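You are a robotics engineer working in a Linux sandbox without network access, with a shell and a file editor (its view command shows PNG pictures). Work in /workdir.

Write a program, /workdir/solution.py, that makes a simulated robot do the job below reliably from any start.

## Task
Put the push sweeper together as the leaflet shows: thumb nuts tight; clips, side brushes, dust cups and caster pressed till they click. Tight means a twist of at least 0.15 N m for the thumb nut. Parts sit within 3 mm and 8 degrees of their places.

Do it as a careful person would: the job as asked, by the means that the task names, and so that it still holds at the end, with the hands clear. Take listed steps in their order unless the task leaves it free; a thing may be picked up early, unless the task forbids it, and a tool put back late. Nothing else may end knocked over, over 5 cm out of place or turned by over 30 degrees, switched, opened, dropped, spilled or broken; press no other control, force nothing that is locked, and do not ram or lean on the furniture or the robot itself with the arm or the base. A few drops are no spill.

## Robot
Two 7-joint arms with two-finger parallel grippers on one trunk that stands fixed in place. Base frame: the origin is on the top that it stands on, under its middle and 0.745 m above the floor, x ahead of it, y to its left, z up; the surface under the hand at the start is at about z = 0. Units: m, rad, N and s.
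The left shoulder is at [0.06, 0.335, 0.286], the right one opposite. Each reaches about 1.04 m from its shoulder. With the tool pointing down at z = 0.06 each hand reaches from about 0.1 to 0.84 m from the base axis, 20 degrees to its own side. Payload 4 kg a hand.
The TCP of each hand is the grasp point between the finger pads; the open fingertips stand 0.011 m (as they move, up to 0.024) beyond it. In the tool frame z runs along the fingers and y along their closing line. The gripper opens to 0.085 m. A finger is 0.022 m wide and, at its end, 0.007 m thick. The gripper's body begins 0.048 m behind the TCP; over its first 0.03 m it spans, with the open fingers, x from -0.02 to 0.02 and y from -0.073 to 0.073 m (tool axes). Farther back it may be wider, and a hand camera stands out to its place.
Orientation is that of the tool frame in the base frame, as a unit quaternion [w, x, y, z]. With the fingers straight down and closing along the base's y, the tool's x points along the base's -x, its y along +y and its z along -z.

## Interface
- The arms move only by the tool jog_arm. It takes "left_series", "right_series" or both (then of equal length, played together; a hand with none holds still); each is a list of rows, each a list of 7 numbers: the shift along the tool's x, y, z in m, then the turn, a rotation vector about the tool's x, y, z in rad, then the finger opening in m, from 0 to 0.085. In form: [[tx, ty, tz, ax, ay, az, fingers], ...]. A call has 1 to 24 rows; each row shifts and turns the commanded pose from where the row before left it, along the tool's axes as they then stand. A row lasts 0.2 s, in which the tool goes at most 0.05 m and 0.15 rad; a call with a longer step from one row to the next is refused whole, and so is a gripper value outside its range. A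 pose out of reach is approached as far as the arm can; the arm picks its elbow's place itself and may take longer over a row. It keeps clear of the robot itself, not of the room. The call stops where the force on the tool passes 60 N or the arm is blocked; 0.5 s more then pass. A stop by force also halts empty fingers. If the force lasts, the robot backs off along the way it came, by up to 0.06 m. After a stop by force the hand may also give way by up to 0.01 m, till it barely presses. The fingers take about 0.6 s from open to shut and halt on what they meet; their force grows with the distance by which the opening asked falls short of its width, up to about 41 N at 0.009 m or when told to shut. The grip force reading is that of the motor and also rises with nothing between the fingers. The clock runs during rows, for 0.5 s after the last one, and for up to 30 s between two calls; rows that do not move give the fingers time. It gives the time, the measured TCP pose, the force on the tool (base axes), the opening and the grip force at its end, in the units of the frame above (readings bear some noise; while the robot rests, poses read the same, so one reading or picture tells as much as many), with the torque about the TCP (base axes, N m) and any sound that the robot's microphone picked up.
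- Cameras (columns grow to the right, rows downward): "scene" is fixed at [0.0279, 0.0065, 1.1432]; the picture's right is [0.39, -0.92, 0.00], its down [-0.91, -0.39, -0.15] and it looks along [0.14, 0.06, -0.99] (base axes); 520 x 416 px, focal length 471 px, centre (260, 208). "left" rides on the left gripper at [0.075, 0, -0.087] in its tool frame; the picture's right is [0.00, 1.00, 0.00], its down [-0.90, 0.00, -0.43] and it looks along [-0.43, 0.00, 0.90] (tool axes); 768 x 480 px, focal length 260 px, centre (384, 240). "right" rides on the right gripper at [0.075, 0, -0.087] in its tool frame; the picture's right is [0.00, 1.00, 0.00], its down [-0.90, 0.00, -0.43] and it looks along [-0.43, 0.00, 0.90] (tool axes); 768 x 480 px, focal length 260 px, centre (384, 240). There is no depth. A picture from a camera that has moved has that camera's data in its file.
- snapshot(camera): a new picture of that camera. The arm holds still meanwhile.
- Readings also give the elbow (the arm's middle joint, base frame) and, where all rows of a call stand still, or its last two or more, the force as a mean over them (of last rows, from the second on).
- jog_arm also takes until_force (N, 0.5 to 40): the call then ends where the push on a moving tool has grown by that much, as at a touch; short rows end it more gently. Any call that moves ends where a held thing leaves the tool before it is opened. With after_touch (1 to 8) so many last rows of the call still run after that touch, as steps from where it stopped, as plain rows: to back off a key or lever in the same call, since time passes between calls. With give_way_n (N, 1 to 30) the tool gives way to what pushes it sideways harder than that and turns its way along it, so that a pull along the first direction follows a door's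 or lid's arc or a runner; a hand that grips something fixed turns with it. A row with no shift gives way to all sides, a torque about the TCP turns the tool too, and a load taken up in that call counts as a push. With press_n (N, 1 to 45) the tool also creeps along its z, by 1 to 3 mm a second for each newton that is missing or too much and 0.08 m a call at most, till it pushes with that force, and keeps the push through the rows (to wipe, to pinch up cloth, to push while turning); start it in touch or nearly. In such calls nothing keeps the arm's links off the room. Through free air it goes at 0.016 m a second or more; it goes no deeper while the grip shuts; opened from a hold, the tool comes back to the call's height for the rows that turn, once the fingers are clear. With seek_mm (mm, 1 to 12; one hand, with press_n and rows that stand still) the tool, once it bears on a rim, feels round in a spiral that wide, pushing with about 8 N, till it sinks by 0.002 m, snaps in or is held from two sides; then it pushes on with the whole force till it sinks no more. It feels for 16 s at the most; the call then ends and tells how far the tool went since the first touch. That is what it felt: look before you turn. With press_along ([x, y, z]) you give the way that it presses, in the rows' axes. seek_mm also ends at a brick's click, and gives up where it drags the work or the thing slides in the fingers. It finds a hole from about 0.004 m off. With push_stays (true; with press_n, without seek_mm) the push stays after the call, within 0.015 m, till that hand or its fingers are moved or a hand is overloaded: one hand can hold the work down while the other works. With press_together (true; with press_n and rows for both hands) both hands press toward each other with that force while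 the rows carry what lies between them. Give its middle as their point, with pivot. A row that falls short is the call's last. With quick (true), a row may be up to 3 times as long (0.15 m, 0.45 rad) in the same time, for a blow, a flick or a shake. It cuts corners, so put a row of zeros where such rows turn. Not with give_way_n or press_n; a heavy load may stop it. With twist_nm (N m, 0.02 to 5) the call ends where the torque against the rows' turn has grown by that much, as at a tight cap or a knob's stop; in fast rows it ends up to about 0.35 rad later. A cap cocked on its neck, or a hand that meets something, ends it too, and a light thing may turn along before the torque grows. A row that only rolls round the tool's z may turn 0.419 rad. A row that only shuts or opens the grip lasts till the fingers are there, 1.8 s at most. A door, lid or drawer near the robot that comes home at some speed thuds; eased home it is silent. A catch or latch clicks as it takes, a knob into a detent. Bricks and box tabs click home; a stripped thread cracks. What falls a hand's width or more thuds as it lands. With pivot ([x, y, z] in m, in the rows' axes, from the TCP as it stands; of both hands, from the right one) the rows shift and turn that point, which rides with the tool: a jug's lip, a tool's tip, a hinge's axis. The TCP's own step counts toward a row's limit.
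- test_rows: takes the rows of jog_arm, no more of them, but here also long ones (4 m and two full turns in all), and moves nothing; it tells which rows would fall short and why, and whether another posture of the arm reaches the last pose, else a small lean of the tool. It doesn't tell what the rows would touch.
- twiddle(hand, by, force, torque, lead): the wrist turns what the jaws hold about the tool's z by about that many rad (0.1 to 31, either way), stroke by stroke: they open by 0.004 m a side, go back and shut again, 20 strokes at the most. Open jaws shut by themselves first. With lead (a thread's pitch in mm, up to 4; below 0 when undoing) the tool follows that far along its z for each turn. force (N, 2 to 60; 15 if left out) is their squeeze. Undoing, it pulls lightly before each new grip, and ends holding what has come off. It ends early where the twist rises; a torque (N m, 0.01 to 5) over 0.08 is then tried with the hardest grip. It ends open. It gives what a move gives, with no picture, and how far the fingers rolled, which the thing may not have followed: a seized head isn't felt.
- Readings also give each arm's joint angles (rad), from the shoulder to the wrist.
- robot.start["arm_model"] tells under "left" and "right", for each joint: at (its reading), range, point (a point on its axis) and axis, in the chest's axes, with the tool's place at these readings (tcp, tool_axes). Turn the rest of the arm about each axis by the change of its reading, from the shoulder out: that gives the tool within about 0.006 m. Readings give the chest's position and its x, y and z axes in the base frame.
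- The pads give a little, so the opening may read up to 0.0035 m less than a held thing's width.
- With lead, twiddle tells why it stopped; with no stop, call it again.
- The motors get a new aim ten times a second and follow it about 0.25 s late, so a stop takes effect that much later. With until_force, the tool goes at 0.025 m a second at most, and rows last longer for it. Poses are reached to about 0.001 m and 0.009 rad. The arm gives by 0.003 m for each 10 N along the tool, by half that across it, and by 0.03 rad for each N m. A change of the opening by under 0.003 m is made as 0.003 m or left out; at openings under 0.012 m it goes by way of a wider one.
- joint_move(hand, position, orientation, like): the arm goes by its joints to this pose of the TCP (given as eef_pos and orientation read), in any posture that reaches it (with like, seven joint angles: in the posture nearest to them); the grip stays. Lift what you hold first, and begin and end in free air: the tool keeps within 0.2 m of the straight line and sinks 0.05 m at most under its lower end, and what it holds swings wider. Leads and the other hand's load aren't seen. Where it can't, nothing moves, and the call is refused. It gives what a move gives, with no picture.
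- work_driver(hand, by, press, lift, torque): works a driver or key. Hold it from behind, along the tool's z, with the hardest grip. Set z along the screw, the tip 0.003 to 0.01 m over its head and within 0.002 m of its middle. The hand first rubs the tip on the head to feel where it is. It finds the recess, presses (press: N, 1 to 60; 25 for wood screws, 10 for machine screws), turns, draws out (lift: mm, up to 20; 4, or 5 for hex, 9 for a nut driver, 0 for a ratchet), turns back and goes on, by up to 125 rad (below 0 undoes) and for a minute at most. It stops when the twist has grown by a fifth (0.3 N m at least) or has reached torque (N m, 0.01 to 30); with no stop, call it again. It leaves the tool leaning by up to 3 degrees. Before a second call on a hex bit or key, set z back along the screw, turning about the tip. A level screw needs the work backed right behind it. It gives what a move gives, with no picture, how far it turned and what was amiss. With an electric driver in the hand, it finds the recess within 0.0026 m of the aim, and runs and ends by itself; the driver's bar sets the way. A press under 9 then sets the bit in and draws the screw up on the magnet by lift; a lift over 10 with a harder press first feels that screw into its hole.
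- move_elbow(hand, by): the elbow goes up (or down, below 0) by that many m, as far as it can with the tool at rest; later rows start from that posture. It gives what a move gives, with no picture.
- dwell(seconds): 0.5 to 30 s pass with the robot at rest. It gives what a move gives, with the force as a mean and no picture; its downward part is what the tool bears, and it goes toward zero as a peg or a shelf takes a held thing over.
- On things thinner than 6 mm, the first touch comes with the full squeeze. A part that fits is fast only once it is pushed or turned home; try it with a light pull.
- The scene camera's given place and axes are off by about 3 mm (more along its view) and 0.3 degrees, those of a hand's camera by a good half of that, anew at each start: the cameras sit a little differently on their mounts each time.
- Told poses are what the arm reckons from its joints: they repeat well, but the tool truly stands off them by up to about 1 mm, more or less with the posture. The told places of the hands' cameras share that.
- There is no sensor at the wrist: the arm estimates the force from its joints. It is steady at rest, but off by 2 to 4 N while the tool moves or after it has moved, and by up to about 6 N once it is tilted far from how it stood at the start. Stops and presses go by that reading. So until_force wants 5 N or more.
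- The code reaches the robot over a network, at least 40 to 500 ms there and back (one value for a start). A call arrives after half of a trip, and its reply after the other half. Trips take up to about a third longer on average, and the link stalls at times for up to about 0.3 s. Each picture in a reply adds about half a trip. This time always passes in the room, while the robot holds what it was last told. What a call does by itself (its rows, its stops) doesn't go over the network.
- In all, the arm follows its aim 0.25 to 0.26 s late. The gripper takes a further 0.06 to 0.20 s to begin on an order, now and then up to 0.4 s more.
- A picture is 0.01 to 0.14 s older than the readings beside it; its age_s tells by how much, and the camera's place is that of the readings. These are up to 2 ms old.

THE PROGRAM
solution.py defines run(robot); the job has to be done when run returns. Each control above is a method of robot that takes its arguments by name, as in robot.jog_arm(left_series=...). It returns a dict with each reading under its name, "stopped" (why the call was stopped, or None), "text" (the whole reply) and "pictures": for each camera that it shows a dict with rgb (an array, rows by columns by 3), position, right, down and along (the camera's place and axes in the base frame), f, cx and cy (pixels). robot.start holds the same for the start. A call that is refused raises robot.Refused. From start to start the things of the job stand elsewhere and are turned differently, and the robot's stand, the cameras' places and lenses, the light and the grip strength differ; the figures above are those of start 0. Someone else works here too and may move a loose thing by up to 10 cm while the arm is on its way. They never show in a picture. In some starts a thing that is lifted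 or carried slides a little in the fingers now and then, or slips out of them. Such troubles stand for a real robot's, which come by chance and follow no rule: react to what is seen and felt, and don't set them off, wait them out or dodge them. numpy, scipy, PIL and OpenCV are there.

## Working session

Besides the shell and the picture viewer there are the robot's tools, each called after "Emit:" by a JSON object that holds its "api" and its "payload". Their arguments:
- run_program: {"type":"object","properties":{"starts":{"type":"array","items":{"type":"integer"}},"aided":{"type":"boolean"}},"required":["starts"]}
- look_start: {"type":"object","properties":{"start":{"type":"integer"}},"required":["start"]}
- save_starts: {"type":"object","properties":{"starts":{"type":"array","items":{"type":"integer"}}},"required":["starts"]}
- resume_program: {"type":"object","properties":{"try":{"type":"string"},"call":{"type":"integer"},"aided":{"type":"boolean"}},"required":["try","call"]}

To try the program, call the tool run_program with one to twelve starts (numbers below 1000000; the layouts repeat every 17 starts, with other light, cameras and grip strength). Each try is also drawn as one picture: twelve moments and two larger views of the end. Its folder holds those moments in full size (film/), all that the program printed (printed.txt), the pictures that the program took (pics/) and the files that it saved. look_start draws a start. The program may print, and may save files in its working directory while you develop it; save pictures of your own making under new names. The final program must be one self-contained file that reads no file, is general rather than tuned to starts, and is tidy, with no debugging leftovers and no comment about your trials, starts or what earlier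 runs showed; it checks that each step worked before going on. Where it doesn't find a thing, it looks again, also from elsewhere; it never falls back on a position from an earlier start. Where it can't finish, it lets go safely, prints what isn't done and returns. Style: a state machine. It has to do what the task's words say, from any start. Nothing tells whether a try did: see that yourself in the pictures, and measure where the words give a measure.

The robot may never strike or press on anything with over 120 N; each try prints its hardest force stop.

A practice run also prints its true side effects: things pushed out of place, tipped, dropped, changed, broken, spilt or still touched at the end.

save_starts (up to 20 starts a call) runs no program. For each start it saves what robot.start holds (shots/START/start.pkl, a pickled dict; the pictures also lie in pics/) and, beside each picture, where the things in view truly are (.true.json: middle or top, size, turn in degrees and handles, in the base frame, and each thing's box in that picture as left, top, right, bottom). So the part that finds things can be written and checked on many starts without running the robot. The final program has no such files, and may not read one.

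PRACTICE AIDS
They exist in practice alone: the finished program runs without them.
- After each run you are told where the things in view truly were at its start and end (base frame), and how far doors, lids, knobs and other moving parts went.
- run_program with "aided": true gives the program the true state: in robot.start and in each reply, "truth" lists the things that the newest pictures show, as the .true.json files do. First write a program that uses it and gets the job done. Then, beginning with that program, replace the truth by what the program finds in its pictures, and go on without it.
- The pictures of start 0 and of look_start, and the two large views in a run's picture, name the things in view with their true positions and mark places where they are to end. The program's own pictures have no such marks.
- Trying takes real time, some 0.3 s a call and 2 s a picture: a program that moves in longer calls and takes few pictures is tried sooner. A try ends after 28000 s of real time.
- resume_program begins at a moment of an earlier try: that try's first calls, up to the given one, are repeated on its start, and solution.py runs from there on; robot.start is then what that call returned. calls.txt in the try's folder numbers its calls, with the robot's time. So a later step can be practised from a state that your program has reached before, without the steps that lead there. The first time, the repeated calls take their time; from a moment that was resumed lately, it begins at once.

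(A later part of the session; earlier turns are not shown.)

```bash
cd /workdir && cat src/h_motion.py src/i_plan.py
```

```text
# ---------------------------------------------------------------- moving the arms

class Setback(Exception):
    """A step did not go as planned; the job takes stock and tries again."""


class Slip(Setback):
    """A part has left the fingers."""


class Refusal(Setback):
    """The robot has refused a call."""


class Room:
    """Where it is safe to move. Walls are not seen: they are taken to stand clear of everything that is."""

    WAYS = circle(1, sides=48)

    def __init__(self):
        self.bounds = np.full(len(self.WAYS), -math.inf)
        self.shell = self.leaflet = None
        self.parts, self.stands = [], []
        self.open_places = {kind: list(kind.places) for kind in KINDS}
        self.on_table = np.zeros((0, 2))

    @property
    def wanted(self):
        """The kinds that are still to be fitted, in the leaflet's order."""
        return [kind for kind in KINDS if self.open_places[kind]]

    @property
    def loose(self):
        return [part for part in self.parts if not part.fitted]

    @property
    def fitted(self):
        """The parts in the shell, whose own frames are given in the shell's."""
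        return [part.at(self.shell.frame @ part.frame) for part in self.parts if part.fitted]

    def widen(self, points, radii):
        reached = np.atleast_2d(points)[:, :2] @ self.WAYS.T + np.reshape(radii, (-1, 1))
        self.bounds = np.maximum(self.bounds, reached.max(0))

    def wall_gap(self, points):
        return (self.bounds - points[..., :2] @ self.WAYS.T).min(-1)

    def fixtures(self):
        return [POLE] + [self.leaflet] * (self.leaflet is not None)

    def lying_about(self):
        """The loose parts that there is good reason to believe in, and their stands."""
        parts = [part for part in self.loose if part.is_sure or part.evidence > 0.2]
        return parts + [part.stand for part in parts if part.stand and part.is_sure] + self.stands

    def clutter(self):
        """The shell as a block, and the parts that lie about."""
        return self.lying_about() + ([Thing(SHELL_BULK, self.shell.frame)] if self.shell else [])

    def obstacles(self, but=None):
        """All that is on the table, in its true shape."""
        return [thing for thing in self.lying_about() if thing is not but] + [self.shell] + self.fitted


class Arm:
    """One arm with its gripper and camera."""

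    def __init__(self, robot, side, room):
        self.robot, self.side, self.room = robot, side, room
        self.chain = Chain(robot.start, side)
        self.reading, self.other = robot.start, None
        self.mount, self.calibrated = np.eye(4), False
        self.aim, self.grip = self.tool, FULL_OPEN      # what the arm and the fingers were last told
        self.load = None                                # the part in the fingers, in the tool's frame
        self.parked = self.heard_click = False
        self.chance = np.random.default_rng(0)

    # ---- readings

    @property
    def tool(self):
        w, x, y, z = self.reading[self.side + "_orientation"]
        return pose(self.reading[self.side + "_eef_pos"], Rotation.from_quat([x, y, z, w]).as_matrix())

    @property
    def posture(self):
        return np.array(self.reading[self.side + "_joint angles"], float)

    @property
    def opening(self):
        return float(np.clip(self.reading[self.side + "_width"], 0, FULL_OPEN))

    @property
    def force(self):
        return np.array(self.reading[self.side + "_wrist_force"], float)

    @property
    def twist(self):
        """The torque that holds the tool back from rolling forward."""
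        return -float(self.tool[:3, 2] @ self.reading[self.side + "_moment"])

    @property
    def carried(self):
        return self.load.at(self.tool @ self.load.frame)

    def call(self, control, aim=None, **arguments):
        """Works a control; aim is the pose that it leaves the arm with, where that is known."""
        try:
            reply = getattr(self.robot, control)(**arguments)
        except self.robot.Refused as refusal:
            raise Refusal(f"{control} was refused: {refusal}") from refusal
        self.reading = self.other.reading = {**self.reading, **reply}
        self.aim = self.tool if aim is None or reply["stopped"] else aim
        self.heard_click |= bool(re.search("heard:.*(snap|click)", reply["text"]))
        if self.load and ("left the tool" in str(reply["stopped"]) or self.opening < 2 * MM):
            load, self.load = self.load, None
            raise Slip(f"the {load.kind.name} has slipped out")
        return reply

    # ---- the body as an obstacle

    def body(self):
        return self.chain.limbs(self.posture) + [Thing(hand_shape(round(self.opening / MM)), self.tool)]

    def blockers(self, posture, tool, opening, with_other=True):
        """What may stand in the way of this hand's camera."""
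        own = [Thing(hand_shape(round(opening / MM)), tool), self.chain.limbs(posture)[0], self.chain.column()]
        return own + [self.other.chain.column()] + self.other.body() * with_other + self.room.fixtures()

    def view_of(self, picture):
        return View(picture, self.mount, self.blockers(self.posture, self.tool, self.opening))

    def look(self):
        return self.view_of(self.call("snapshot", self.aim, camera=self.side)["pictures"][self.side])

    def clearance(self, postures, opening, things, load=None, with_other=True):
        """For each posture: the gap to the walls, to the robot and fixtures, and to the table and these things."""
        centres, radii = self.chain.beads(postures, opening)
        if load is not None:
            tools = self.chain.forward(postures)[1]
            points = apply(load.frame, load.shape.points[::1 + len(load.shape.points) // 60])
            centres = np.concatenate([centres, points @ tools[:, :3, :3].transpose(0, 2, 1) + tools[:, None, :3, 3]], 1)
            radii = np.r_[radii, np.zeros(len(points))]

        def gap(obstacles, first=0):
            points = centres[:, first:].reshape(-1, 3)
            least = np.min([t.distance(points, 0.09) for t in obstacles] or [np.ones(len(points))], 0)
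            return (least.reshape(len(postures), -1) - radii[first:]).min(1)

        upper, hand = slice(0, Chain.UPPER_BEADS), slice(Chain.LIMB_BEADS, None)
        folded = norm(centres[:, upper, None] - centres[:, None, hand]) - radii[upper, None] - radii[hand]
        other = [self.other.chain.column()] + (self.other.bulk() if with_other else [self.other.chain.raised_arm()])
        robot = np.min([folded.min((1, 2)), gap([self.chain.column()], Chain.UPPER_BEADS),
                        gap(other + self.room.fixtures())], 0)
        table = np.minimum((centres[..., 2] - radii).min(1), gap(things, Chain.LIMB_BEADS))
        return (self.room.wall_gap(centres) - radii).min(1), robot, table

    def bulk(self):
        return self.chain.limbs(self.posture) + [Thing(HAND_BULK, self.tool)]

    def margin(self, postures, with_other=True, daring=0.0):
        """By how much each posture is clear enough to pass through."""
        opening = self.opening if self.load else max(self.opening, self.grip)
        walls, robot, table = self.clearance(postures, opening, self.room.clutter(), self.load, with_other)
        return np.min([walls + 2 * daring, robot - 0.015 + daring, table - 0.012 + 0.5 * daring], 0)

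    def strain(self, tools, opening, things):
        """How near each pose comes to the joints' limits and to obstacles; infinite where it can't be taken."""
        postures, slack = self.chain.solve(tools)
        cost, reached = np.full(len(tools), math.inf), slack > 0.05
        if reached.any():
            walls, robot, table = self.clearance(postures[reached], opening, things, with_other=False)
            gaps = np.array([(slack[reached] - 0.05) / 0.25, (walls + 0.012) / 0.05, (robot - 0.006) / 0.03, table / 0.004])
            nearness = np.maximum(1 - gaps, 0) ** 2
            cost[reached] = np.where(gaps.min(0) > 0, np.array([0.3, 1, 1, 1]) @ nearness, math.inf)
        return cost + 0.4 * norm((tools[:, :3, 3] - self.chain.shoulder)[:, :2]) ** 2

    # ---- long moves, by the joints

    def postures_about(self, middle, count, radii, heights, tilt):
        """Postures, and their poses, with the tool more or less downward, drawn from all round a point."""
        draw = self.chance.uniform
        heading, yaw, out = draw(-math.pi, math.pi, count), draw(-math.pi, math.pi, count), draw(*radii, count)
        tools = np.tile(np.eye(4), (count, 1, 1))
        tools[:, :3, :3] = Rotation.from_euler("ZY", np.c_[yaw, draw(-tilt, tilt, count)]).as_matrix() @ DOWN
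        tools[:, :3, 3] = np.c_[middle[0] + out * np.cos(heading), middle[1] + out * np.sin(heading), draw(*heights, count)]
        postures, slack = self.chain.solve(tools)
        return postures[slack > 0.1], tools[slack > 0.1]

    def route(self, goal, daring):
        """Postures that lead to the goal by straight moves of the joints, or None."""
        ends = np.array([self.posture, goal])
        needed = min(0, self.margin(ends, daring=daring).min() - 0.002)

        def span(a, b):
            return norm((b - a) * (0.5, 0.6, 0.4, 0.5, 0.25, 0.25, 0.12))

        def is_free(a, b):
            return all(self.margin(np.linspace(a, b, 3 + int(span(a, b) / step)), daring=daring).min() >= needed
                       for step in (0.08, 0.012))

        if is_free(*ends):
            return [goal]
        tools = self.chain.forward(ends)[1]
        raised, slack = self.chain.solve(np.array([shifted(tool, EZ * up) for tool in tools for up in (0.02, 0.06, 0.15)]))
        upright = ends * (1, 0.15, 1, 1, 1, 1, 1)
        stops = np.vstack([upright, upright + upright[:, [2]] * (1, 0, -1, 0, 0, 0, 0), raised[slack > 0],
                           np.repeat(ends, 40, 0) + self.chance.normal(0, 0.25, (80, 7)) * (1, 1, 0, 1, 1, 1, 1),
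                           self.postures_about(self.chain.shoulder, 600, (0.15, 0.6), (0.1, 0.5), 0.4)[0]])
        stops = stops[((stops > self.chain.limits[:, 0] + 0.05) & (stops < self.chain.limits[:, 1] - 0.05)).all(1)]
        stops = stops[self.margin(stops, daring=daring) >= needed]
        stops = np.vstack([ends, stops[np.argsort(span(ends[0], stops) + span(stops, goal))[:150]]])
        lengths, known = span(stops[:, None], stops) + 0.1, {(0, 1): False}
        lengths[0, 1] = lengths[1, 0] = 0
        while len(known) < 250:
            before, path = dijkstra(lengths, indices=1, return_predecessors=True)[1], [0]
            if before[0] < 0:
                break
            while path[-1] != 1:
                path.append(before[path[-1]])
            for a, b in zip(path, path[1:]):
                if (a, b) not in known:
                    known[a, b] = known[b, a] = is_free(stops[a], stops[b])
                    lengths[a, b] = lengths[b, a] = 0.5 * lengths[a, b] * known[a, b]
                if not known[a, b]:
                    break
            else:
                return list(stops[path[1:]])
        return None

    def legs(self, start, end):
        """Splits a move of the joints until the tool keeps near the straight line in each leg."""
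        path = self.chain.forward(np.linspace(start, end, 9))[1][:, :3, 3]
        strays = norm(path - np.linspace(path[0], path[-1], 9)).max() > 0.12
        sinks = path[:, 2].min() < min(path[0, 2], path[-1, 2]) - 0.025
        middle = (start + end) / 2
        return self.legs(start, middle) + self.legs(middle, end) if strays or sinks else [end]

    def swing(self, posture, tool):
        """One leg of a long move; where the robot refuses it, rows follow the same path."""
        x, y, z, w = Rotation.from_matrix(tool[:3, :3]).as_quat().tolist()
        try:
            stopped = self.call("joint_move", tool, hand=self.side, position=tool[:3, 3].tolist(),
                                orientation=[w, x, y, z], like=posture.tolist())["stopped"]
        except Refusal:
            dbg('REFUSED', self.side, self.posture, posture, tool[:3, 3], 'other', self.other.posture, self.clearance(np.linspace(self.posture, posture, 9), self.opening, []))
            if np.abs(posture - self.posture).max() < 0.3:
                return self.slide(tool)
            halfway = (self.posture + posture) / 2
            self.swing(halfway, self.chain.forward(halfway[None])[1][0])
            return self.swing(posture, tool)
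        if stopped:
            raise Setback(f"the {self.side} arm was {stopped}")

    def travel(self, tool):
        """Goes to a far pose of the tool, round whatever is in the way."""
        goal = self.chain.solve(tool[None])[0][0]
        if np.abs(goal - self.posture).max() < 0.01:
            return
        route = self.route(goal, 0) or self.route(goal, 0.006) or self.route(goal, 0.012)
        if route is None:
            raise Setback(f"the {self.side} arm finds no free way")
        self.parked = False
        legs = [leg for a, b in zip([self.posture] + route, route) for leg in self.legs(a, b)]
        for leg, frame in zip(legs, [*self.chain.forward(np.array(legs))[1][:-1], tool]):
            self.swing(leg, frame)

    def park(self, tools=()):
        """Folds the arm up high, out of the way of the other one and of these poses of its tool."""
        postures = self.other.chain.solve(np.reshape(tools, (-1, 4, 4)))[0] if len(tools) else self.other.posture[None]
        if len(tools) > 1:
            postures = np.linspace(postures[0], postures[-1], 7)
        centres, radii = self.other.chain.beads(postures, FULL_OPEN)

        def room_left(posture, tool):
            bulk = self.chain.limbs(posture) + [Thing(HAND_BULK, tool)]
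            return min((thing.distance(centres.reshape(-1, 3), 0.2).reshape(len(postures), -1) - radii).min()
                       for thing in bulk)

        if self.parked and room_left(self.posture, self.tool) > 0.05:
            return
        headings = np.sign(self.chain.shoulder[1]) * np.arange(-165, 166, 15) * DEG
        spots = np.array([flat_pose(*self.chain.shoulder[:2], heading) @ pose((0.23, 0, 0.5), turn(EZ * math.pi) @ DOWN)
                          for heading in headings])
        stands = self.chain.solve(spots)[0]
        merits = [10 * min(margin, 0) + min(room_left(posture, tool), 0.12) - 0.01 * abs(heading - 0.3 * headings[-1] / 3)
                  for margin, posture, tool, heading in zip(self.margin(stands), stands, spots, headings)]
        self.travel(spots[np.argmax(merits)])
        self.parked = True

    # ---- short moves, along straight lines

    def jog(self, rows, **options):
        aim = self.aim
        for row in rows:
            aim = aim @ pose(row[:3], turn(row[3:]))
        series = {self.side + "_series": [[*map(float, row), self.grip] for row in rows]}
        self.parked = False
        return self.call("jog_arm", None if "press_n" in options else aim, **series, **options)

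    def step(self, target, pace):
        """Tells the tool to go straight to a pose, by so much in each row."""
        shift, spin = apply(inverse(self.aim), target[:3, 3]), turn_of(inverse(self.aim) @ target)
        count = int(np.clip(math.ceil(max(norm(shift) / pace, norm(spin) / 0.1)), 1, 24))
        stopped = self.jog([np.r_[turn(-spin * k / count) @ shift, spin] / count for k in range(count)])["stopped"]
        if stopped:
            raise Setback(f"the {self.side} arm was {stopped}")

    def slide(self, target, pace=0.012):
        """Goes straight to a pose, through free air."""
        self.step(target, pace)
        if norm(self.tool[:3, 3] - target[:3, 3]) > 5 * MM:
            self.aim = self.tool
            raise Setback(f"the {self.side} hand falls short of its aim")

    def sink(self, target, up=EZ):
        """Comes down to a pose in short steps, as far as nothing is in the way; tells whether it got there."""
        unloaded, depth = self.force, (self.aim[:3, 3] - target[:3, 3]) @ up
        for height in np.linspace(depth, 0, max(math.ceil(depth / (3.8 * MM)), 1) + 1)[1:]:
            self.step(shifted(target, up * height), 2 * MM)
            lag = (self.tool[:3, 3] - self.aim[:3, 3]) @ up
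            if lag > 1.3 * MM and (self.force - unloaded) @ up > 3.5 or lag > 3.5 * MM:
                dbg('    blocked', round(lag / MM, 1), self.force - unloaded, 'to go', round(norm(target[:3, 3] - self.tool[:3, 3]) / MM, 1))
                self.step(shifted(self.aim, up * lag), 2 * MM)
                return False
        return True

    def push_down(self, force, rows=np.zeros((10, 6)), **options):
        return self.jog(rows, press_n=force, press_along=(-self.aim[2, :3]).tolist(), **options)

        self.grip = float(np.clip(opening, 0, FULL_OPEN))
        if abs(self.opening - self.grip) > 1.5 * MM:
            self.jog(np.zeros((1, 6)))


# ---------------------------------------------------------------- choosing an arm and a grasp

CARRY_HEIGHT = 0.074
WIDE_PLAY, CLOSE_PLAY = 5 * MM, 2 * MM
SECOND_TRIP = 1.0
STARTING_STEPS = 12             # the steps of ROUND through which a nut is turned onto its thread in one grip


def rise_of(thing):
    """How far a thing has to be lifted to pass over all the others."""
    return max(CARRY_HEIGHT - thing.corners[:, 2].min(), 0.03)


def backed_off(tools, rise):
    """The poses from which open fingers come down: straight above, but in the plane of their pads."""
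    way = EZ - tools[..., :3, 1] * tools[..., 2:3, 1]
    result = tools.copy()
    result[..., :3, 3] += way * rise / np.maximum(way[..., 2:], 0.5)
    return result


def poise(tools, openings, weight):
    """The cost of the tool's lean, for rows of poses with one opening each; infinite where it meets the table."""
    lean, slant = np.arccos(np.clip(-tools[..., 2, 2], -1, 1)), np.abs(tools[..., 2, 1])
    cost = np.where((lean < 72 * DEG) & (slant < 0.6), weight * lean ** 2 + 5 * slant ** 2, math.inf)
    for opening in np.unique(openings):
        beads, chosen = hand_beads(round(opening / MM)), np.isfinite(cost) & (openings == opening)[:, None]
        heights = (tools[chosen][:, 2, :3] @ beads[:, :3].T + tools[chosen][:, 2, 3:] - beads[:, 3]).min(1)
        cost[chosen] += np.where(heights > 0.7 * MM, np.maximum(1 - heights / (3 * MM), 0), math.inf)
    return cost


@lru_cache(maxsize=None)
def landings(kind):
    """The ways to set a part down: its frames when it is let go, those in which it then rests, and their costs."""
    ways = (EX,) if kind.spins is ROUND else (EX, -EX, EY, -EY)
    choices = [(rest, rest, 3.0 + order if order else 0.0) for order, rest in enumerate(kind.rests)]
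    choices += [(spun(way * angle * DEG) @ kind.rests[0], kind.rests[0], 1.5 * angle / max(kind.rights_itself, 30))
                for angle in range(10, kind.rights_itself + 1, 10) for way in ways]
    frames, rests, costs = zip(*((frame @ spin, rest @ spin, cost) for frame, rest, cost in choices for spin in kind.spins))
    frames = [shifted(frame, -EZ * apply(frame, kind.shape.corners)[:, 2].min()) for frame in frames]
    return np.array(frames), np.array(rests), np.array(costs)


@dataclass(eq=False)
class Plan:
    """One trip of one part."""
    arm: Arm
    part: Part
    grasp: np.ndarray           # the tool in the part's frame
    width: float
    goal: np.ndarray            # the part's frame at the end, in the shell's frame if it goes to a place
    cost: float
    place: np.ndarray = None
    play: float = WIDE_PLAY     # between the part and each open finger, where it is taken


def cheapest(plans):
    return min((plan for plan in plans if plan and math.isfinite(plan.cost)), key=lambda plan: plan.cost, default=None)


class Planner:
    """Finds the easiest way to bring a part to a place, by way of a spot on the table where that helps."""

    def __init__(self, room, arms):
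        self.room, self.arms = room, arms
        self.failures = []

    def shun(self, arm, tool):
        """Makes poses like this one dearer from now on."""
        self.failures.append((arm, tool))

    def costs(self, arm, tools, openings, rise, things, weight):
        """The cost of coming down to each pose; the rows of poses have one opening each."""
        cost = poise(tools, openings, weight)
        for tool in [tool for failed, tool in self.failures if failed is arm]:
            near = norm(tools[..., :3, 3] - tool[:3, 3]) < 0.04
            cost += near * (0.3 + 1.5 * (np.sum(tools[..., :3, :3] * tool[:3, :3], (-2, -1)) > 2.6))
        for (height, share), opening in itertools.product(((0, 1), (0.012, 0), (rise, 1)), np.unique(openings)):
            usable = np.isfinite(cost) & (openings == opening)[:, None]
            strain = arm.strain(backed_off(tools[usable], height), opening, things)
            cost[usable] += strain if share else np.where(np.isfinite(strain), 0, math.inf)
        return cost

    def taking(self, arm, part, grasps, play, others):
        """The cost of each grasp (row) in each of its turns (column) on a part that lies so."""
        tools = part.frame @ part.kind.spins @ grasps.frames[:, None]
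        return self.costs(arm, tools, grasps.widths + 2 * play, rise_of(part), others + [part], 1.5)

    def can_take(self, plan):
        """Whether the planned grasp is still free."""
        part, opening = plan.part, np.array([plan.width + 2 * plan.play])
        return math.isfinite(self.costs(plan.arm, (part.frame @ plan.grasp)[None, None], opening, rise_of(part),
                                        self.room.obstacles(part) + [part], 0)[0, 0])

    def placing(self, arm, kind, grasps, place, others):
        """The same for a part in its place."""
        there = Thing(kind.shape, self.room.shell.frame @ place)
        tools = there.frame @ kind.spins @ grasps.frames[:, None]
        cost = self.costs(arm, tools, grasps.widths + 2 * CLOSE_PLAY, rise_of(there), others, 6)
        return np.mean([np.roll(cost, steps, 1) for steps in range(1 + STARTING_STEPS * (kind is NUT))], 0)

    def pressing(self, arm, part):
        """The pose in which shut fingers bear on the top of a part, or None."""
        grasps = from_above(0, part.shape.high[2] / MM)
        tools = (part.frame @ ROUND @ grasps.frames[:, None]).reshape(1, -1, 4, 4)
        cost = self.costs(arm, tools, np.zeros(1), 0.04, self.room.obstacles(), 10)[0]
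        cost += 0.1 * (3 - np.sum(tools[0, :, :3, :3] * arm.tool[:3, :3], (1, 2)))
        return tools[0, cost.argmin()] if np.isfinite(cost).any() else None

    def best(self, parts, places, may_stage=True):
        """The next trip toward putting one of the parts into one of the places, or None."""
        kind = parts[0].kind
        placings = [(arm, place, self.placing(arm, kind, kind.grasps, place, self.room.obstacles()))
                    for arm in self.arms for place in places]
        least = min(placing.min() for _, _, placing in placings)
        for play, grasps in itertools.product((WIDE_PLAY, CLOSE_PLAY), (kind.grasps, kind.pinches)):
            plan = cheapest(self.direct(part, placings, play, self.room.obstacles(part)) for part in parts if part.is_upright)
            if plan and (plan.cost < least + SECOND_TRIP + 0.8 or not may_stage):
                return plan
            staged = [self.staging(arm, part, grasps, play, placings) for part in parts for arm in self.arms
                      if part.is_upright or grasps is kind.pinches]
            plan = cheapest([plan] + staged)
            if plan:
                return plan
        return None

    def direct(self, part, placings, play, others):
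        """The best trip from where a part stands straight to a place."""
        kind, plans = part.kind, []
        takings = {arm: self.taking(arm, part, kind.grasps, play, others) for arm in self.arms}
        for arm, place, placing in placings:
            costs = takings[arm].min(1) + placing.min(1)
            row = costs.argmin()
            first, last = kind.spins[takings[arm][row].argmin()], kind.spins[placing[row].argmin()]
            plans.append(Plan(arm, part, first @ kind.grasps.frames[row], kind.grasps.widths[row],
                              place @ last @ inverse(first), costs[row], place, play))
        return cheapest(plans)

    def staging(self, arm, part, grasps, play, placings):
        """The best trip of this arm that leaves the part lying better than it does."""
        taking = self.taking(arm, part, grasps, play, self.room.obstacles(part))
        rows = np.flatnonzero(np.isfinite(taking.min(1)))
        holds = Grasps(part.kind.spins[taking.argmin(1)] @ grasps.frames, grasps.widths)[rows]
        plan = self.setting_down(arm, part, holds, taking.min(1)[rows], placings) if len(rows) else None
        return plan and replace(plan, play=play)

    def setting_down(self, arm, part, holds, so_far, placings=()):
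        """The best of these holds, with a spot and a way to put the part on the table."""
        frames, rests, extra = landings(part.kind)
        others, spots = self.room.obstacles(part), self.free_spots(part)
        openings = holds.widths + 2 * WIDE_PLAY
        rough = so_far[:, None] + extra + poise(frames @ holds.frames[:, None], openings, 1.5)
        rows, columns = np.unravel_index(np.argsort(rough, None), rough.shape)
        firsts = np.sort(np.unique(rows * 100 + np.round(extra[columns] * 10), return_index=True)[1])[:12]
        rows, columns = rows[firsts], columns[firsts]
        goals = spots @ frames[columns, None]
        costs = self.costs(arm, goals @ holds.frames[rows, None], openings[rows], CARRY_HEIGHT, others, 1.5)
        costs += (so_far[rows] + extra[columns] + SECOND_TRIP)[:, None]
        plans = []
        for spot in np.argsort(costs.min(0))[::1 if part.kind.spins is not ROUND else 3][:16]:
            k = costs[:, spot].argmin()
            if not costs[k, spot] + 1 < min([plan.cost for plan in plans], default=math.inf):
                break
            staged = Part(part.shape, spots[spot] @ rests[columns[k]], part.kind)
            onward = self.direct(staged, placings, WIDE_PLAY, others) if placings and staged.is_upright else None
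            plans.append(Plan(arm, part, holds.frames[rows[k]], holds.widths[rows[k]], goals[k, spot],
                              costs[k, spot] + (min(onward.cost, 4) if onward else 4 * bool(placings))))
        return cheapest(plans)

    def free_spots(self, part):
        """Frames, turned every way, on free spots of the table that both arms reach well."""
        room, cells = self.room, table_grid(0.02)[0]
        hull = ConvexHull(room.on_table).equations
        cells = cells[(cells[:, :2] @ hull[:, :2].T + hull[:, 2]).max(1) < -0.5 * part.shape.radius]
        things = [t for t in room.clutter() + room.fixtures() if t is not part] + [a.chain.column() for a in self.arms]
        gaps = np.min([t.distance(cells + EZ * 0.002, 0.2) for t in things], 0) - part.shape.radius
        reaches = np.abs([norm((cells - arm.chain.shoulder)[:, :2]) - 0.43 for arm in self.arms])
        costs = reaches.max(0) + 0.5 * reaches.min(0) + 4 * np.maximum(0.045 - gaps, 0) + 100 * (gaps < 0.012)
        spots = []
        while not spots or len(spots) < 7 * 12 and costs.min() < 100:
            cell = cells[costs.argmin()]
            costs[norm(cells - cell) < 0.09] = math.inf
            spots += [flat_pose(*cell[:2], yaw) for yaw in np.arange(0, 360, 30) * DEG]
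        return np.array(spots)

    def onward(self, plan, places):
        """A new goal for the part in the fingers: one of the places if that can be, else the table."""
        arm, kind = plan.arm, plan.part.kind
        hold, plans = Grasps(inverse(arm.load.frame)[None], np.array([plan.width])), []
        for place in places:
            costs = self.placing(arm, kind, hold, place, self.room.obstacles())[0]
            plans.append(replace(plan, goal=place @ kind.spins[costs.argmin()], cost=costs.min(), place=place))
        return cheapest(plans) or self.setting_down(arm, plan.part, hold, np.zeros(1))
```

```bash
cd /workdir && cat src/j_scout.py
```

```text
# ---------------------------------------------------------------- keeping track of what is on the table

SEEN_IN_PASSING = leeway((10, 10, 0.7), (0.25, 0.25, 10))
ELBOW_ROOM, LEAST_ROOM = 0.105, 0.06


class Scout:
    """Looks round with the hands' cameras and keeps the room's list of things up to date."""

    def __init__(self, room, arms):
        self.room, self.arms = room, arms
        self.cells = table_grid(0.03)[0]
        self.unseen = np.zeros(len(self.cells))
        self.surroundings = ELBOW_ROOM
        self.dismissed = []

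    def stake_out(self, thing, radius):
        """A thing shows that there is table under it and room about it."""
        self.room.widen(thing.centre if isinstance(thing, Part) else thing.corners, radius)
        self.room.on_table = np.vstack([self.room.on_table, thing.corners[::7, :2]])

    # ---- what one view tells

    def track_shell(self, view, others=()):
        """Fits the shell to the view, and tells how well it agrees."""
        shell, hiding = self.room.shell, self.room.fitted + list(others)
        shell = shell.at(flat_pose(*shell.frame[:2, 3], yaw_of(shell.frame)))
        share = view.shows(apply(shell.frame, SHELL.points[::20]), others).mean()
        if share < 0.15:
            return 0.0

        def fitted_from(frame):
            return refit(view, shell.at(frame), leeway((5, 5, 0), (0, 0, 2)), SEEN_IN_PASSING, others=hiding)

        frame, agreement = fitted_from(shell.frame)
        if agreement < 0.55:
            guesses = [sweep(view, shell, np.arange(-8, 8.1) * DEG, SWEEP_REACH, hiding)]
            guesses += [find_shell([view])[0]] if agreement < 0.35 and share > 0.4 else []
            moved, better = max(map(fitted_from, guesses), key=lambda result: result[1])
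            frame, agreement = (moved, better) if better > agreement + 0.05 else (frame, agreement)
        if agreement > 0.35:
            self.room.shell = shell.at(frame)
        return agreement

    def notice(self, view, held=()):
        """Takes in all that a view shows; gives the score of each part that is in it."""
        room = self.room
        self.track_shell(view, held)
        finder = Finder(view, [Thing(SHELL_BULK, room.shell.frame), *held], room.wanted)
        scores = {}
        for sighting in filter(self.is_likely, finder.parts(room.loose)):
            part = self.take_in(sighting, view.eye)
            if part:
                scores[part] = sighting.score
        for part in room.loose:
            if part not in scores and finder.misses(part):
                dbg('  missed', part.kind.name, part.centre, round(part.evidence, 2))
                room.parts.remove(part)
            elif part in scores and part.is_sure:
                self.stake_out(part, self.surroundings)
        self.unseen[self.covered_by(view)] *= 0.1
        dbg('  notice', [f'{p.kind.name[:7]}{s:.2f}' + '^' * (not p.is_upright) for p, s in scores.items()])
        return scores

    def is_likely(self, part):
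        foot = part.centre[None] * (1, 1, 0) + EZ * MM
        things = self.room.fixtures() + [arm.chain.column() for arm in self.arms] + self.room.stands * (not part.kind.perch)
        return all(thing.distance(foot)[0] > 0 for thing in things)

    def take_in(self, new, eye):
        """Merges a sighting with what is known to lie there; gives the part that it stands for, if any."""
        rivals = [old for old in self.room.loose if old.overlaps(new)]
        part = max((old for old in rivals if old.kind is new.kind), key=lambda old: old.trust, default=new)
        if any(old is not part and (old.studied or old.trust + 0.3 * old.evidence > new.trust + 0.3 * part.evidence)
               for old in rivals):
            return None
        self.room.parts = [old for old in self.room.parts if old not in rivals] + [part]
        if all(norm(eye - other) > 0.03 for other in part.eyes):
            part.evidence = min(part.evidence + max(new.score - new.kind.doubt, 0), 1)
            part.eyes += (eye,)
        shift, twist = part.offset_from(new.frame)
        is_near = new.seen_from < 0.3
        if part.studied and not (is_near and shift > 7 * MM and new.score > new.kind.doubt + 0.15):
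            return part
        if twist > 25 * DEG and 0.7 * part.trust < new.trust < part.trust / 0.7:
            part.evidence = min(part.evidence, 0.3)
        if is_near or new.trust > part.trust:
            part.move_to(new.frame)
            part.score, part.seen_from, part.studied, part.askew = new.score, new.seen_from, False, False
        return part

    # ---- looking for things

    def covered_by(self, viewpoint):
        """The cells of the table that a camera sees well."""
        distances = norm(self.cells - viewpoint.eye)
        seen = (distances < 0.5) & (viewpoint.eye[2] > 0.6 * distances) & (self.unseen > 0)
        seen[seen] = viewpoint.shows(self.cells[seen], [Thing(SHELL_BULK, self.room.shell.frame)], 0.015)
        return seen

    def doubt(self, around, spread):
        """Marks the table about a point as wanting a look."""
        cells, room = self.cells, self.room
        near = np.min([norm((cells - arm.chain.shoulder)[:, :2]) for arm in self.arms], 0) < 0.8
        free = np.all([thing.distance(cells + EZ * 0.01) > 0.01 for thing in room.fixtures() + room.clutter()], 0)
        before = apply(inverse(room.leaflet.frame), cells)[:, 0] < 0.2
        want = np.exp(-(norm((cells - around)[:, :2]) / spread) ** 2) * near * free * before
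        self.unseen = np.maximum(self.unseen, want * (want > 0.1))

    def best_view(self, arms, draw, merit):
        """Takes a picture from the best of the postures that are drawn for these arms."""
        choices = []
        for arm in arms:
            postures, tools = draw(arm)
            free = arm.margin(postures, with_other=False) > 0 if len(postures) else []
            for posture, tool in zip(postures[free][:80], tools[free]):
                viewpoint = Viewpoint(tool @ CAMERA, arm.blockers(posture, tool, FULL_OPEN, with_other=False))
                effort = 0.4 * arm.parked + 0.03 * np.abs(posture - arm.posture).max()
                choices.append((merit(viewpoint) * (1 - effort), arm, tool))
        if not choices:
            raise Setback("there is no room to take a look")
        _, arm, tool = max(choices, key=lambda choice: choice[0])
        arm.other.park([tool])
        arm.grip = FULL_OPEN
        arm.travel(tool)
        arm.set_grip(FULL_OPEN)
        return arm.look()

    def look_round(self, arms=None):
        """Takes in the view that shows most of what has not been seen."""
        self.notice(self.best_view(
            arms or self.arms, lambda arm: arm.postures_about(arm.chain.shoulder, 1800, (0.15, 0.6), (0.2, 0.3), 0.5),
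            lambda viewpoint: self.unseen @ self.covered_by(viewpoint)))

    def views_of(self, point, spread, count=3):
        """Near views of what lies about a point, from different sides."""
        probes, views = point + lattice((spread, spread, 0), spread / 2), []
        hiding = [thing for thing in self.room.obstacles() if thing.distance(point[None])[0] > 5 * MM]

        def merit(viewpoint):
            novelty = min([angle_between(view.eye - point, viewpoint.eye - point) for view in views] + [50 * DEG])
            steepness = min(unit(viewpoint.eye - point)[2], 0.85)
            shown = viewpoint.shows(probes, hiding, 6 * MM).mean()
            return (shown * steepness) ** 2 * (novelty + 0.1) / max(norm(viewpoint.eye - point), 0.19 + spread / 2)

        for _ in range(count):
            views.append(self.best_view(
                self.arms, lambda arm: arm.postures_about(point, 700, (0, 0.22), (0.08, 0.18), 0.45), merit))
            self.track_shell(views[-1])
        return views

    def accept(self, part):
        """Enters a part that has been found in several views, unless it shows too poorly."""
        dbg('  located', part.kind.name, round(part.score, 2), part.centre, 'up', part.frame[2, :3], 'askew' * part.askew)
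        if part.score < max(part.kind.doubt - 0.1, 0.3):
            return False
        self.room.parts = [old for old in self.room.parts if old.fitted or old.studied or not old.overlaps(part)] + [part]
        self.stake_out(part, self.surroundings)
        return True

    def study(self, part):
        """Settles from several sides what a part is, and how it lies."""
        room, kind = self.room, part.kind
        views = self.views_of(part.centre, 0.7 * part.shape.radius)
        room.parts.remove(part)
        others = [thing for thing in room.obstacles() if thing.distance(part.centre[None], 0.15)[0] < 0.15]
        alike = [k for k in room.wanted if k is kind or {k, kind} == {SMALL_GEAR, CASTER}]
        found = max((Locator(k, views, others).at_rest(part.centre) for k in alike), key=lambda p: p.score)
        if found.score < 0.5 and any(thing.distance(found.corners).min() < 8 * MM for thing in others):
            leaning = Locator(kind, views, others).askew(part.centre + lattice((0.025, 0.025, 0.02), 4 * MM))
            found = leaning if leaning.score > found.score + 0.08 else found
        if not self.accept(found):
            self.dismissed.append(part)
            for view in views:
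                self.notice(view)

    def rummage(self, kind, point, spread):
        """Looks for a part that may have come to lie on other things or in the shell."""
        point = point * (1, 1, 0) + EZ * 0.03
        views = self.views_of(point, 0.7 * spread, 4)
        others = [thing for thing in self.room.obstacles() if thing.distance(point[None], 0.3)[0] < 2 * spread]
        found = Locator(kind, views, others).askew(point + lattice((spread, spread, 0.025), 5 * MM))
        if not self.accept(found):
            for view in views:
                self.notice(view)

    def sees_in_place(self, part, views):
        """Whether the views show a part where it is meant to be."""
        kind, hiding = part.kind, self.room.fitted + [self.room.shell]
        outlines = [Outline(view, part, hiding) for view in views]
        spans = np.r_[0, 0, 3 * MM, 0, 0, kind.period / 2 * (kind.spins is ROUND)]
        frames = [settle(outlines, part.at(start), leeway((0.5, 0.5, 3), (2, 2, 5)), reaches=(3, 2, 2))
                  for start in (part.frame, outlines[0].search(part, np.minimum(spans, 0.3)))]
        agreement, frame = max(((np.mean([outline.agreement(f) for outline in outlines]), f) for f in frames),
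                               key=lambda result: result[0])
        shift, _ = part.at(frame).offset_from(part.frame)
        tilt = angle_between(frame[:3, 1 if kind.spins is ROLLING else 2], part.frame[:3, 1 if kind.spins is ROLLING else 2])
        dbg('  placed', kind.name, len(views), round(agreement, 2), off(frame, part.frame))
        return agreement > 0.4 and shift < (6.5 if kind.clicks else 2.7) * MM and tilt < 7 * DEG

    def calibrate(self, arm):
        """Finds how the camera sits on its hand, by looking at the shell from all sides."""
        room, views = self.room, []
        for height, heading in ((0.16, 0), (0.1, 90), (0.16, 180), (0.1, 270)):
            tools = np.array([room.shell.frame @ flat_pose(x, y, (heading + off) * DEG) @ pose((0.02, 0, height), DOWN)
                              for x, y in ((0, 0), (0, 0.07), (0, -0.07), (0.07, 0), (-0.07, 0))
                              for off in (0, -20, 20, -40, 40)])
            postures, slack = arm.chain.solve(tools)
            usable = (slack > 0.1) & (arm.margin(postures, with_other=False) > 0)
            if usable.any():
                arm.other.park([tools[usable.argmax()]])
                arm.travel(tools[usable.argmax()])
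                views.append(arm.look())
        if len(views) < 2:
            raise Setback(f"the {arm.side} hand can't get over the shell")
        frame, mount = find_shell(views)[0], arm.mount
        for _ in range(2):
            mount, frame, agreement = calibrate(views, Thing(SHELL, frame), mount)
        dbg('calibrated', arm.side, len(views), (mount[:3, 3] / MM).round(2), (turn_of(mount) / MM).round(1), round(agreement, 2))
        room.shell = Thing(SHELL, frame)
        if agreement < 0.35:
            raise Setback(f"the {arm.side} camera's views of the shell don't agree")
        arm.mount, arm.calibrated = mount, True
        return views
```

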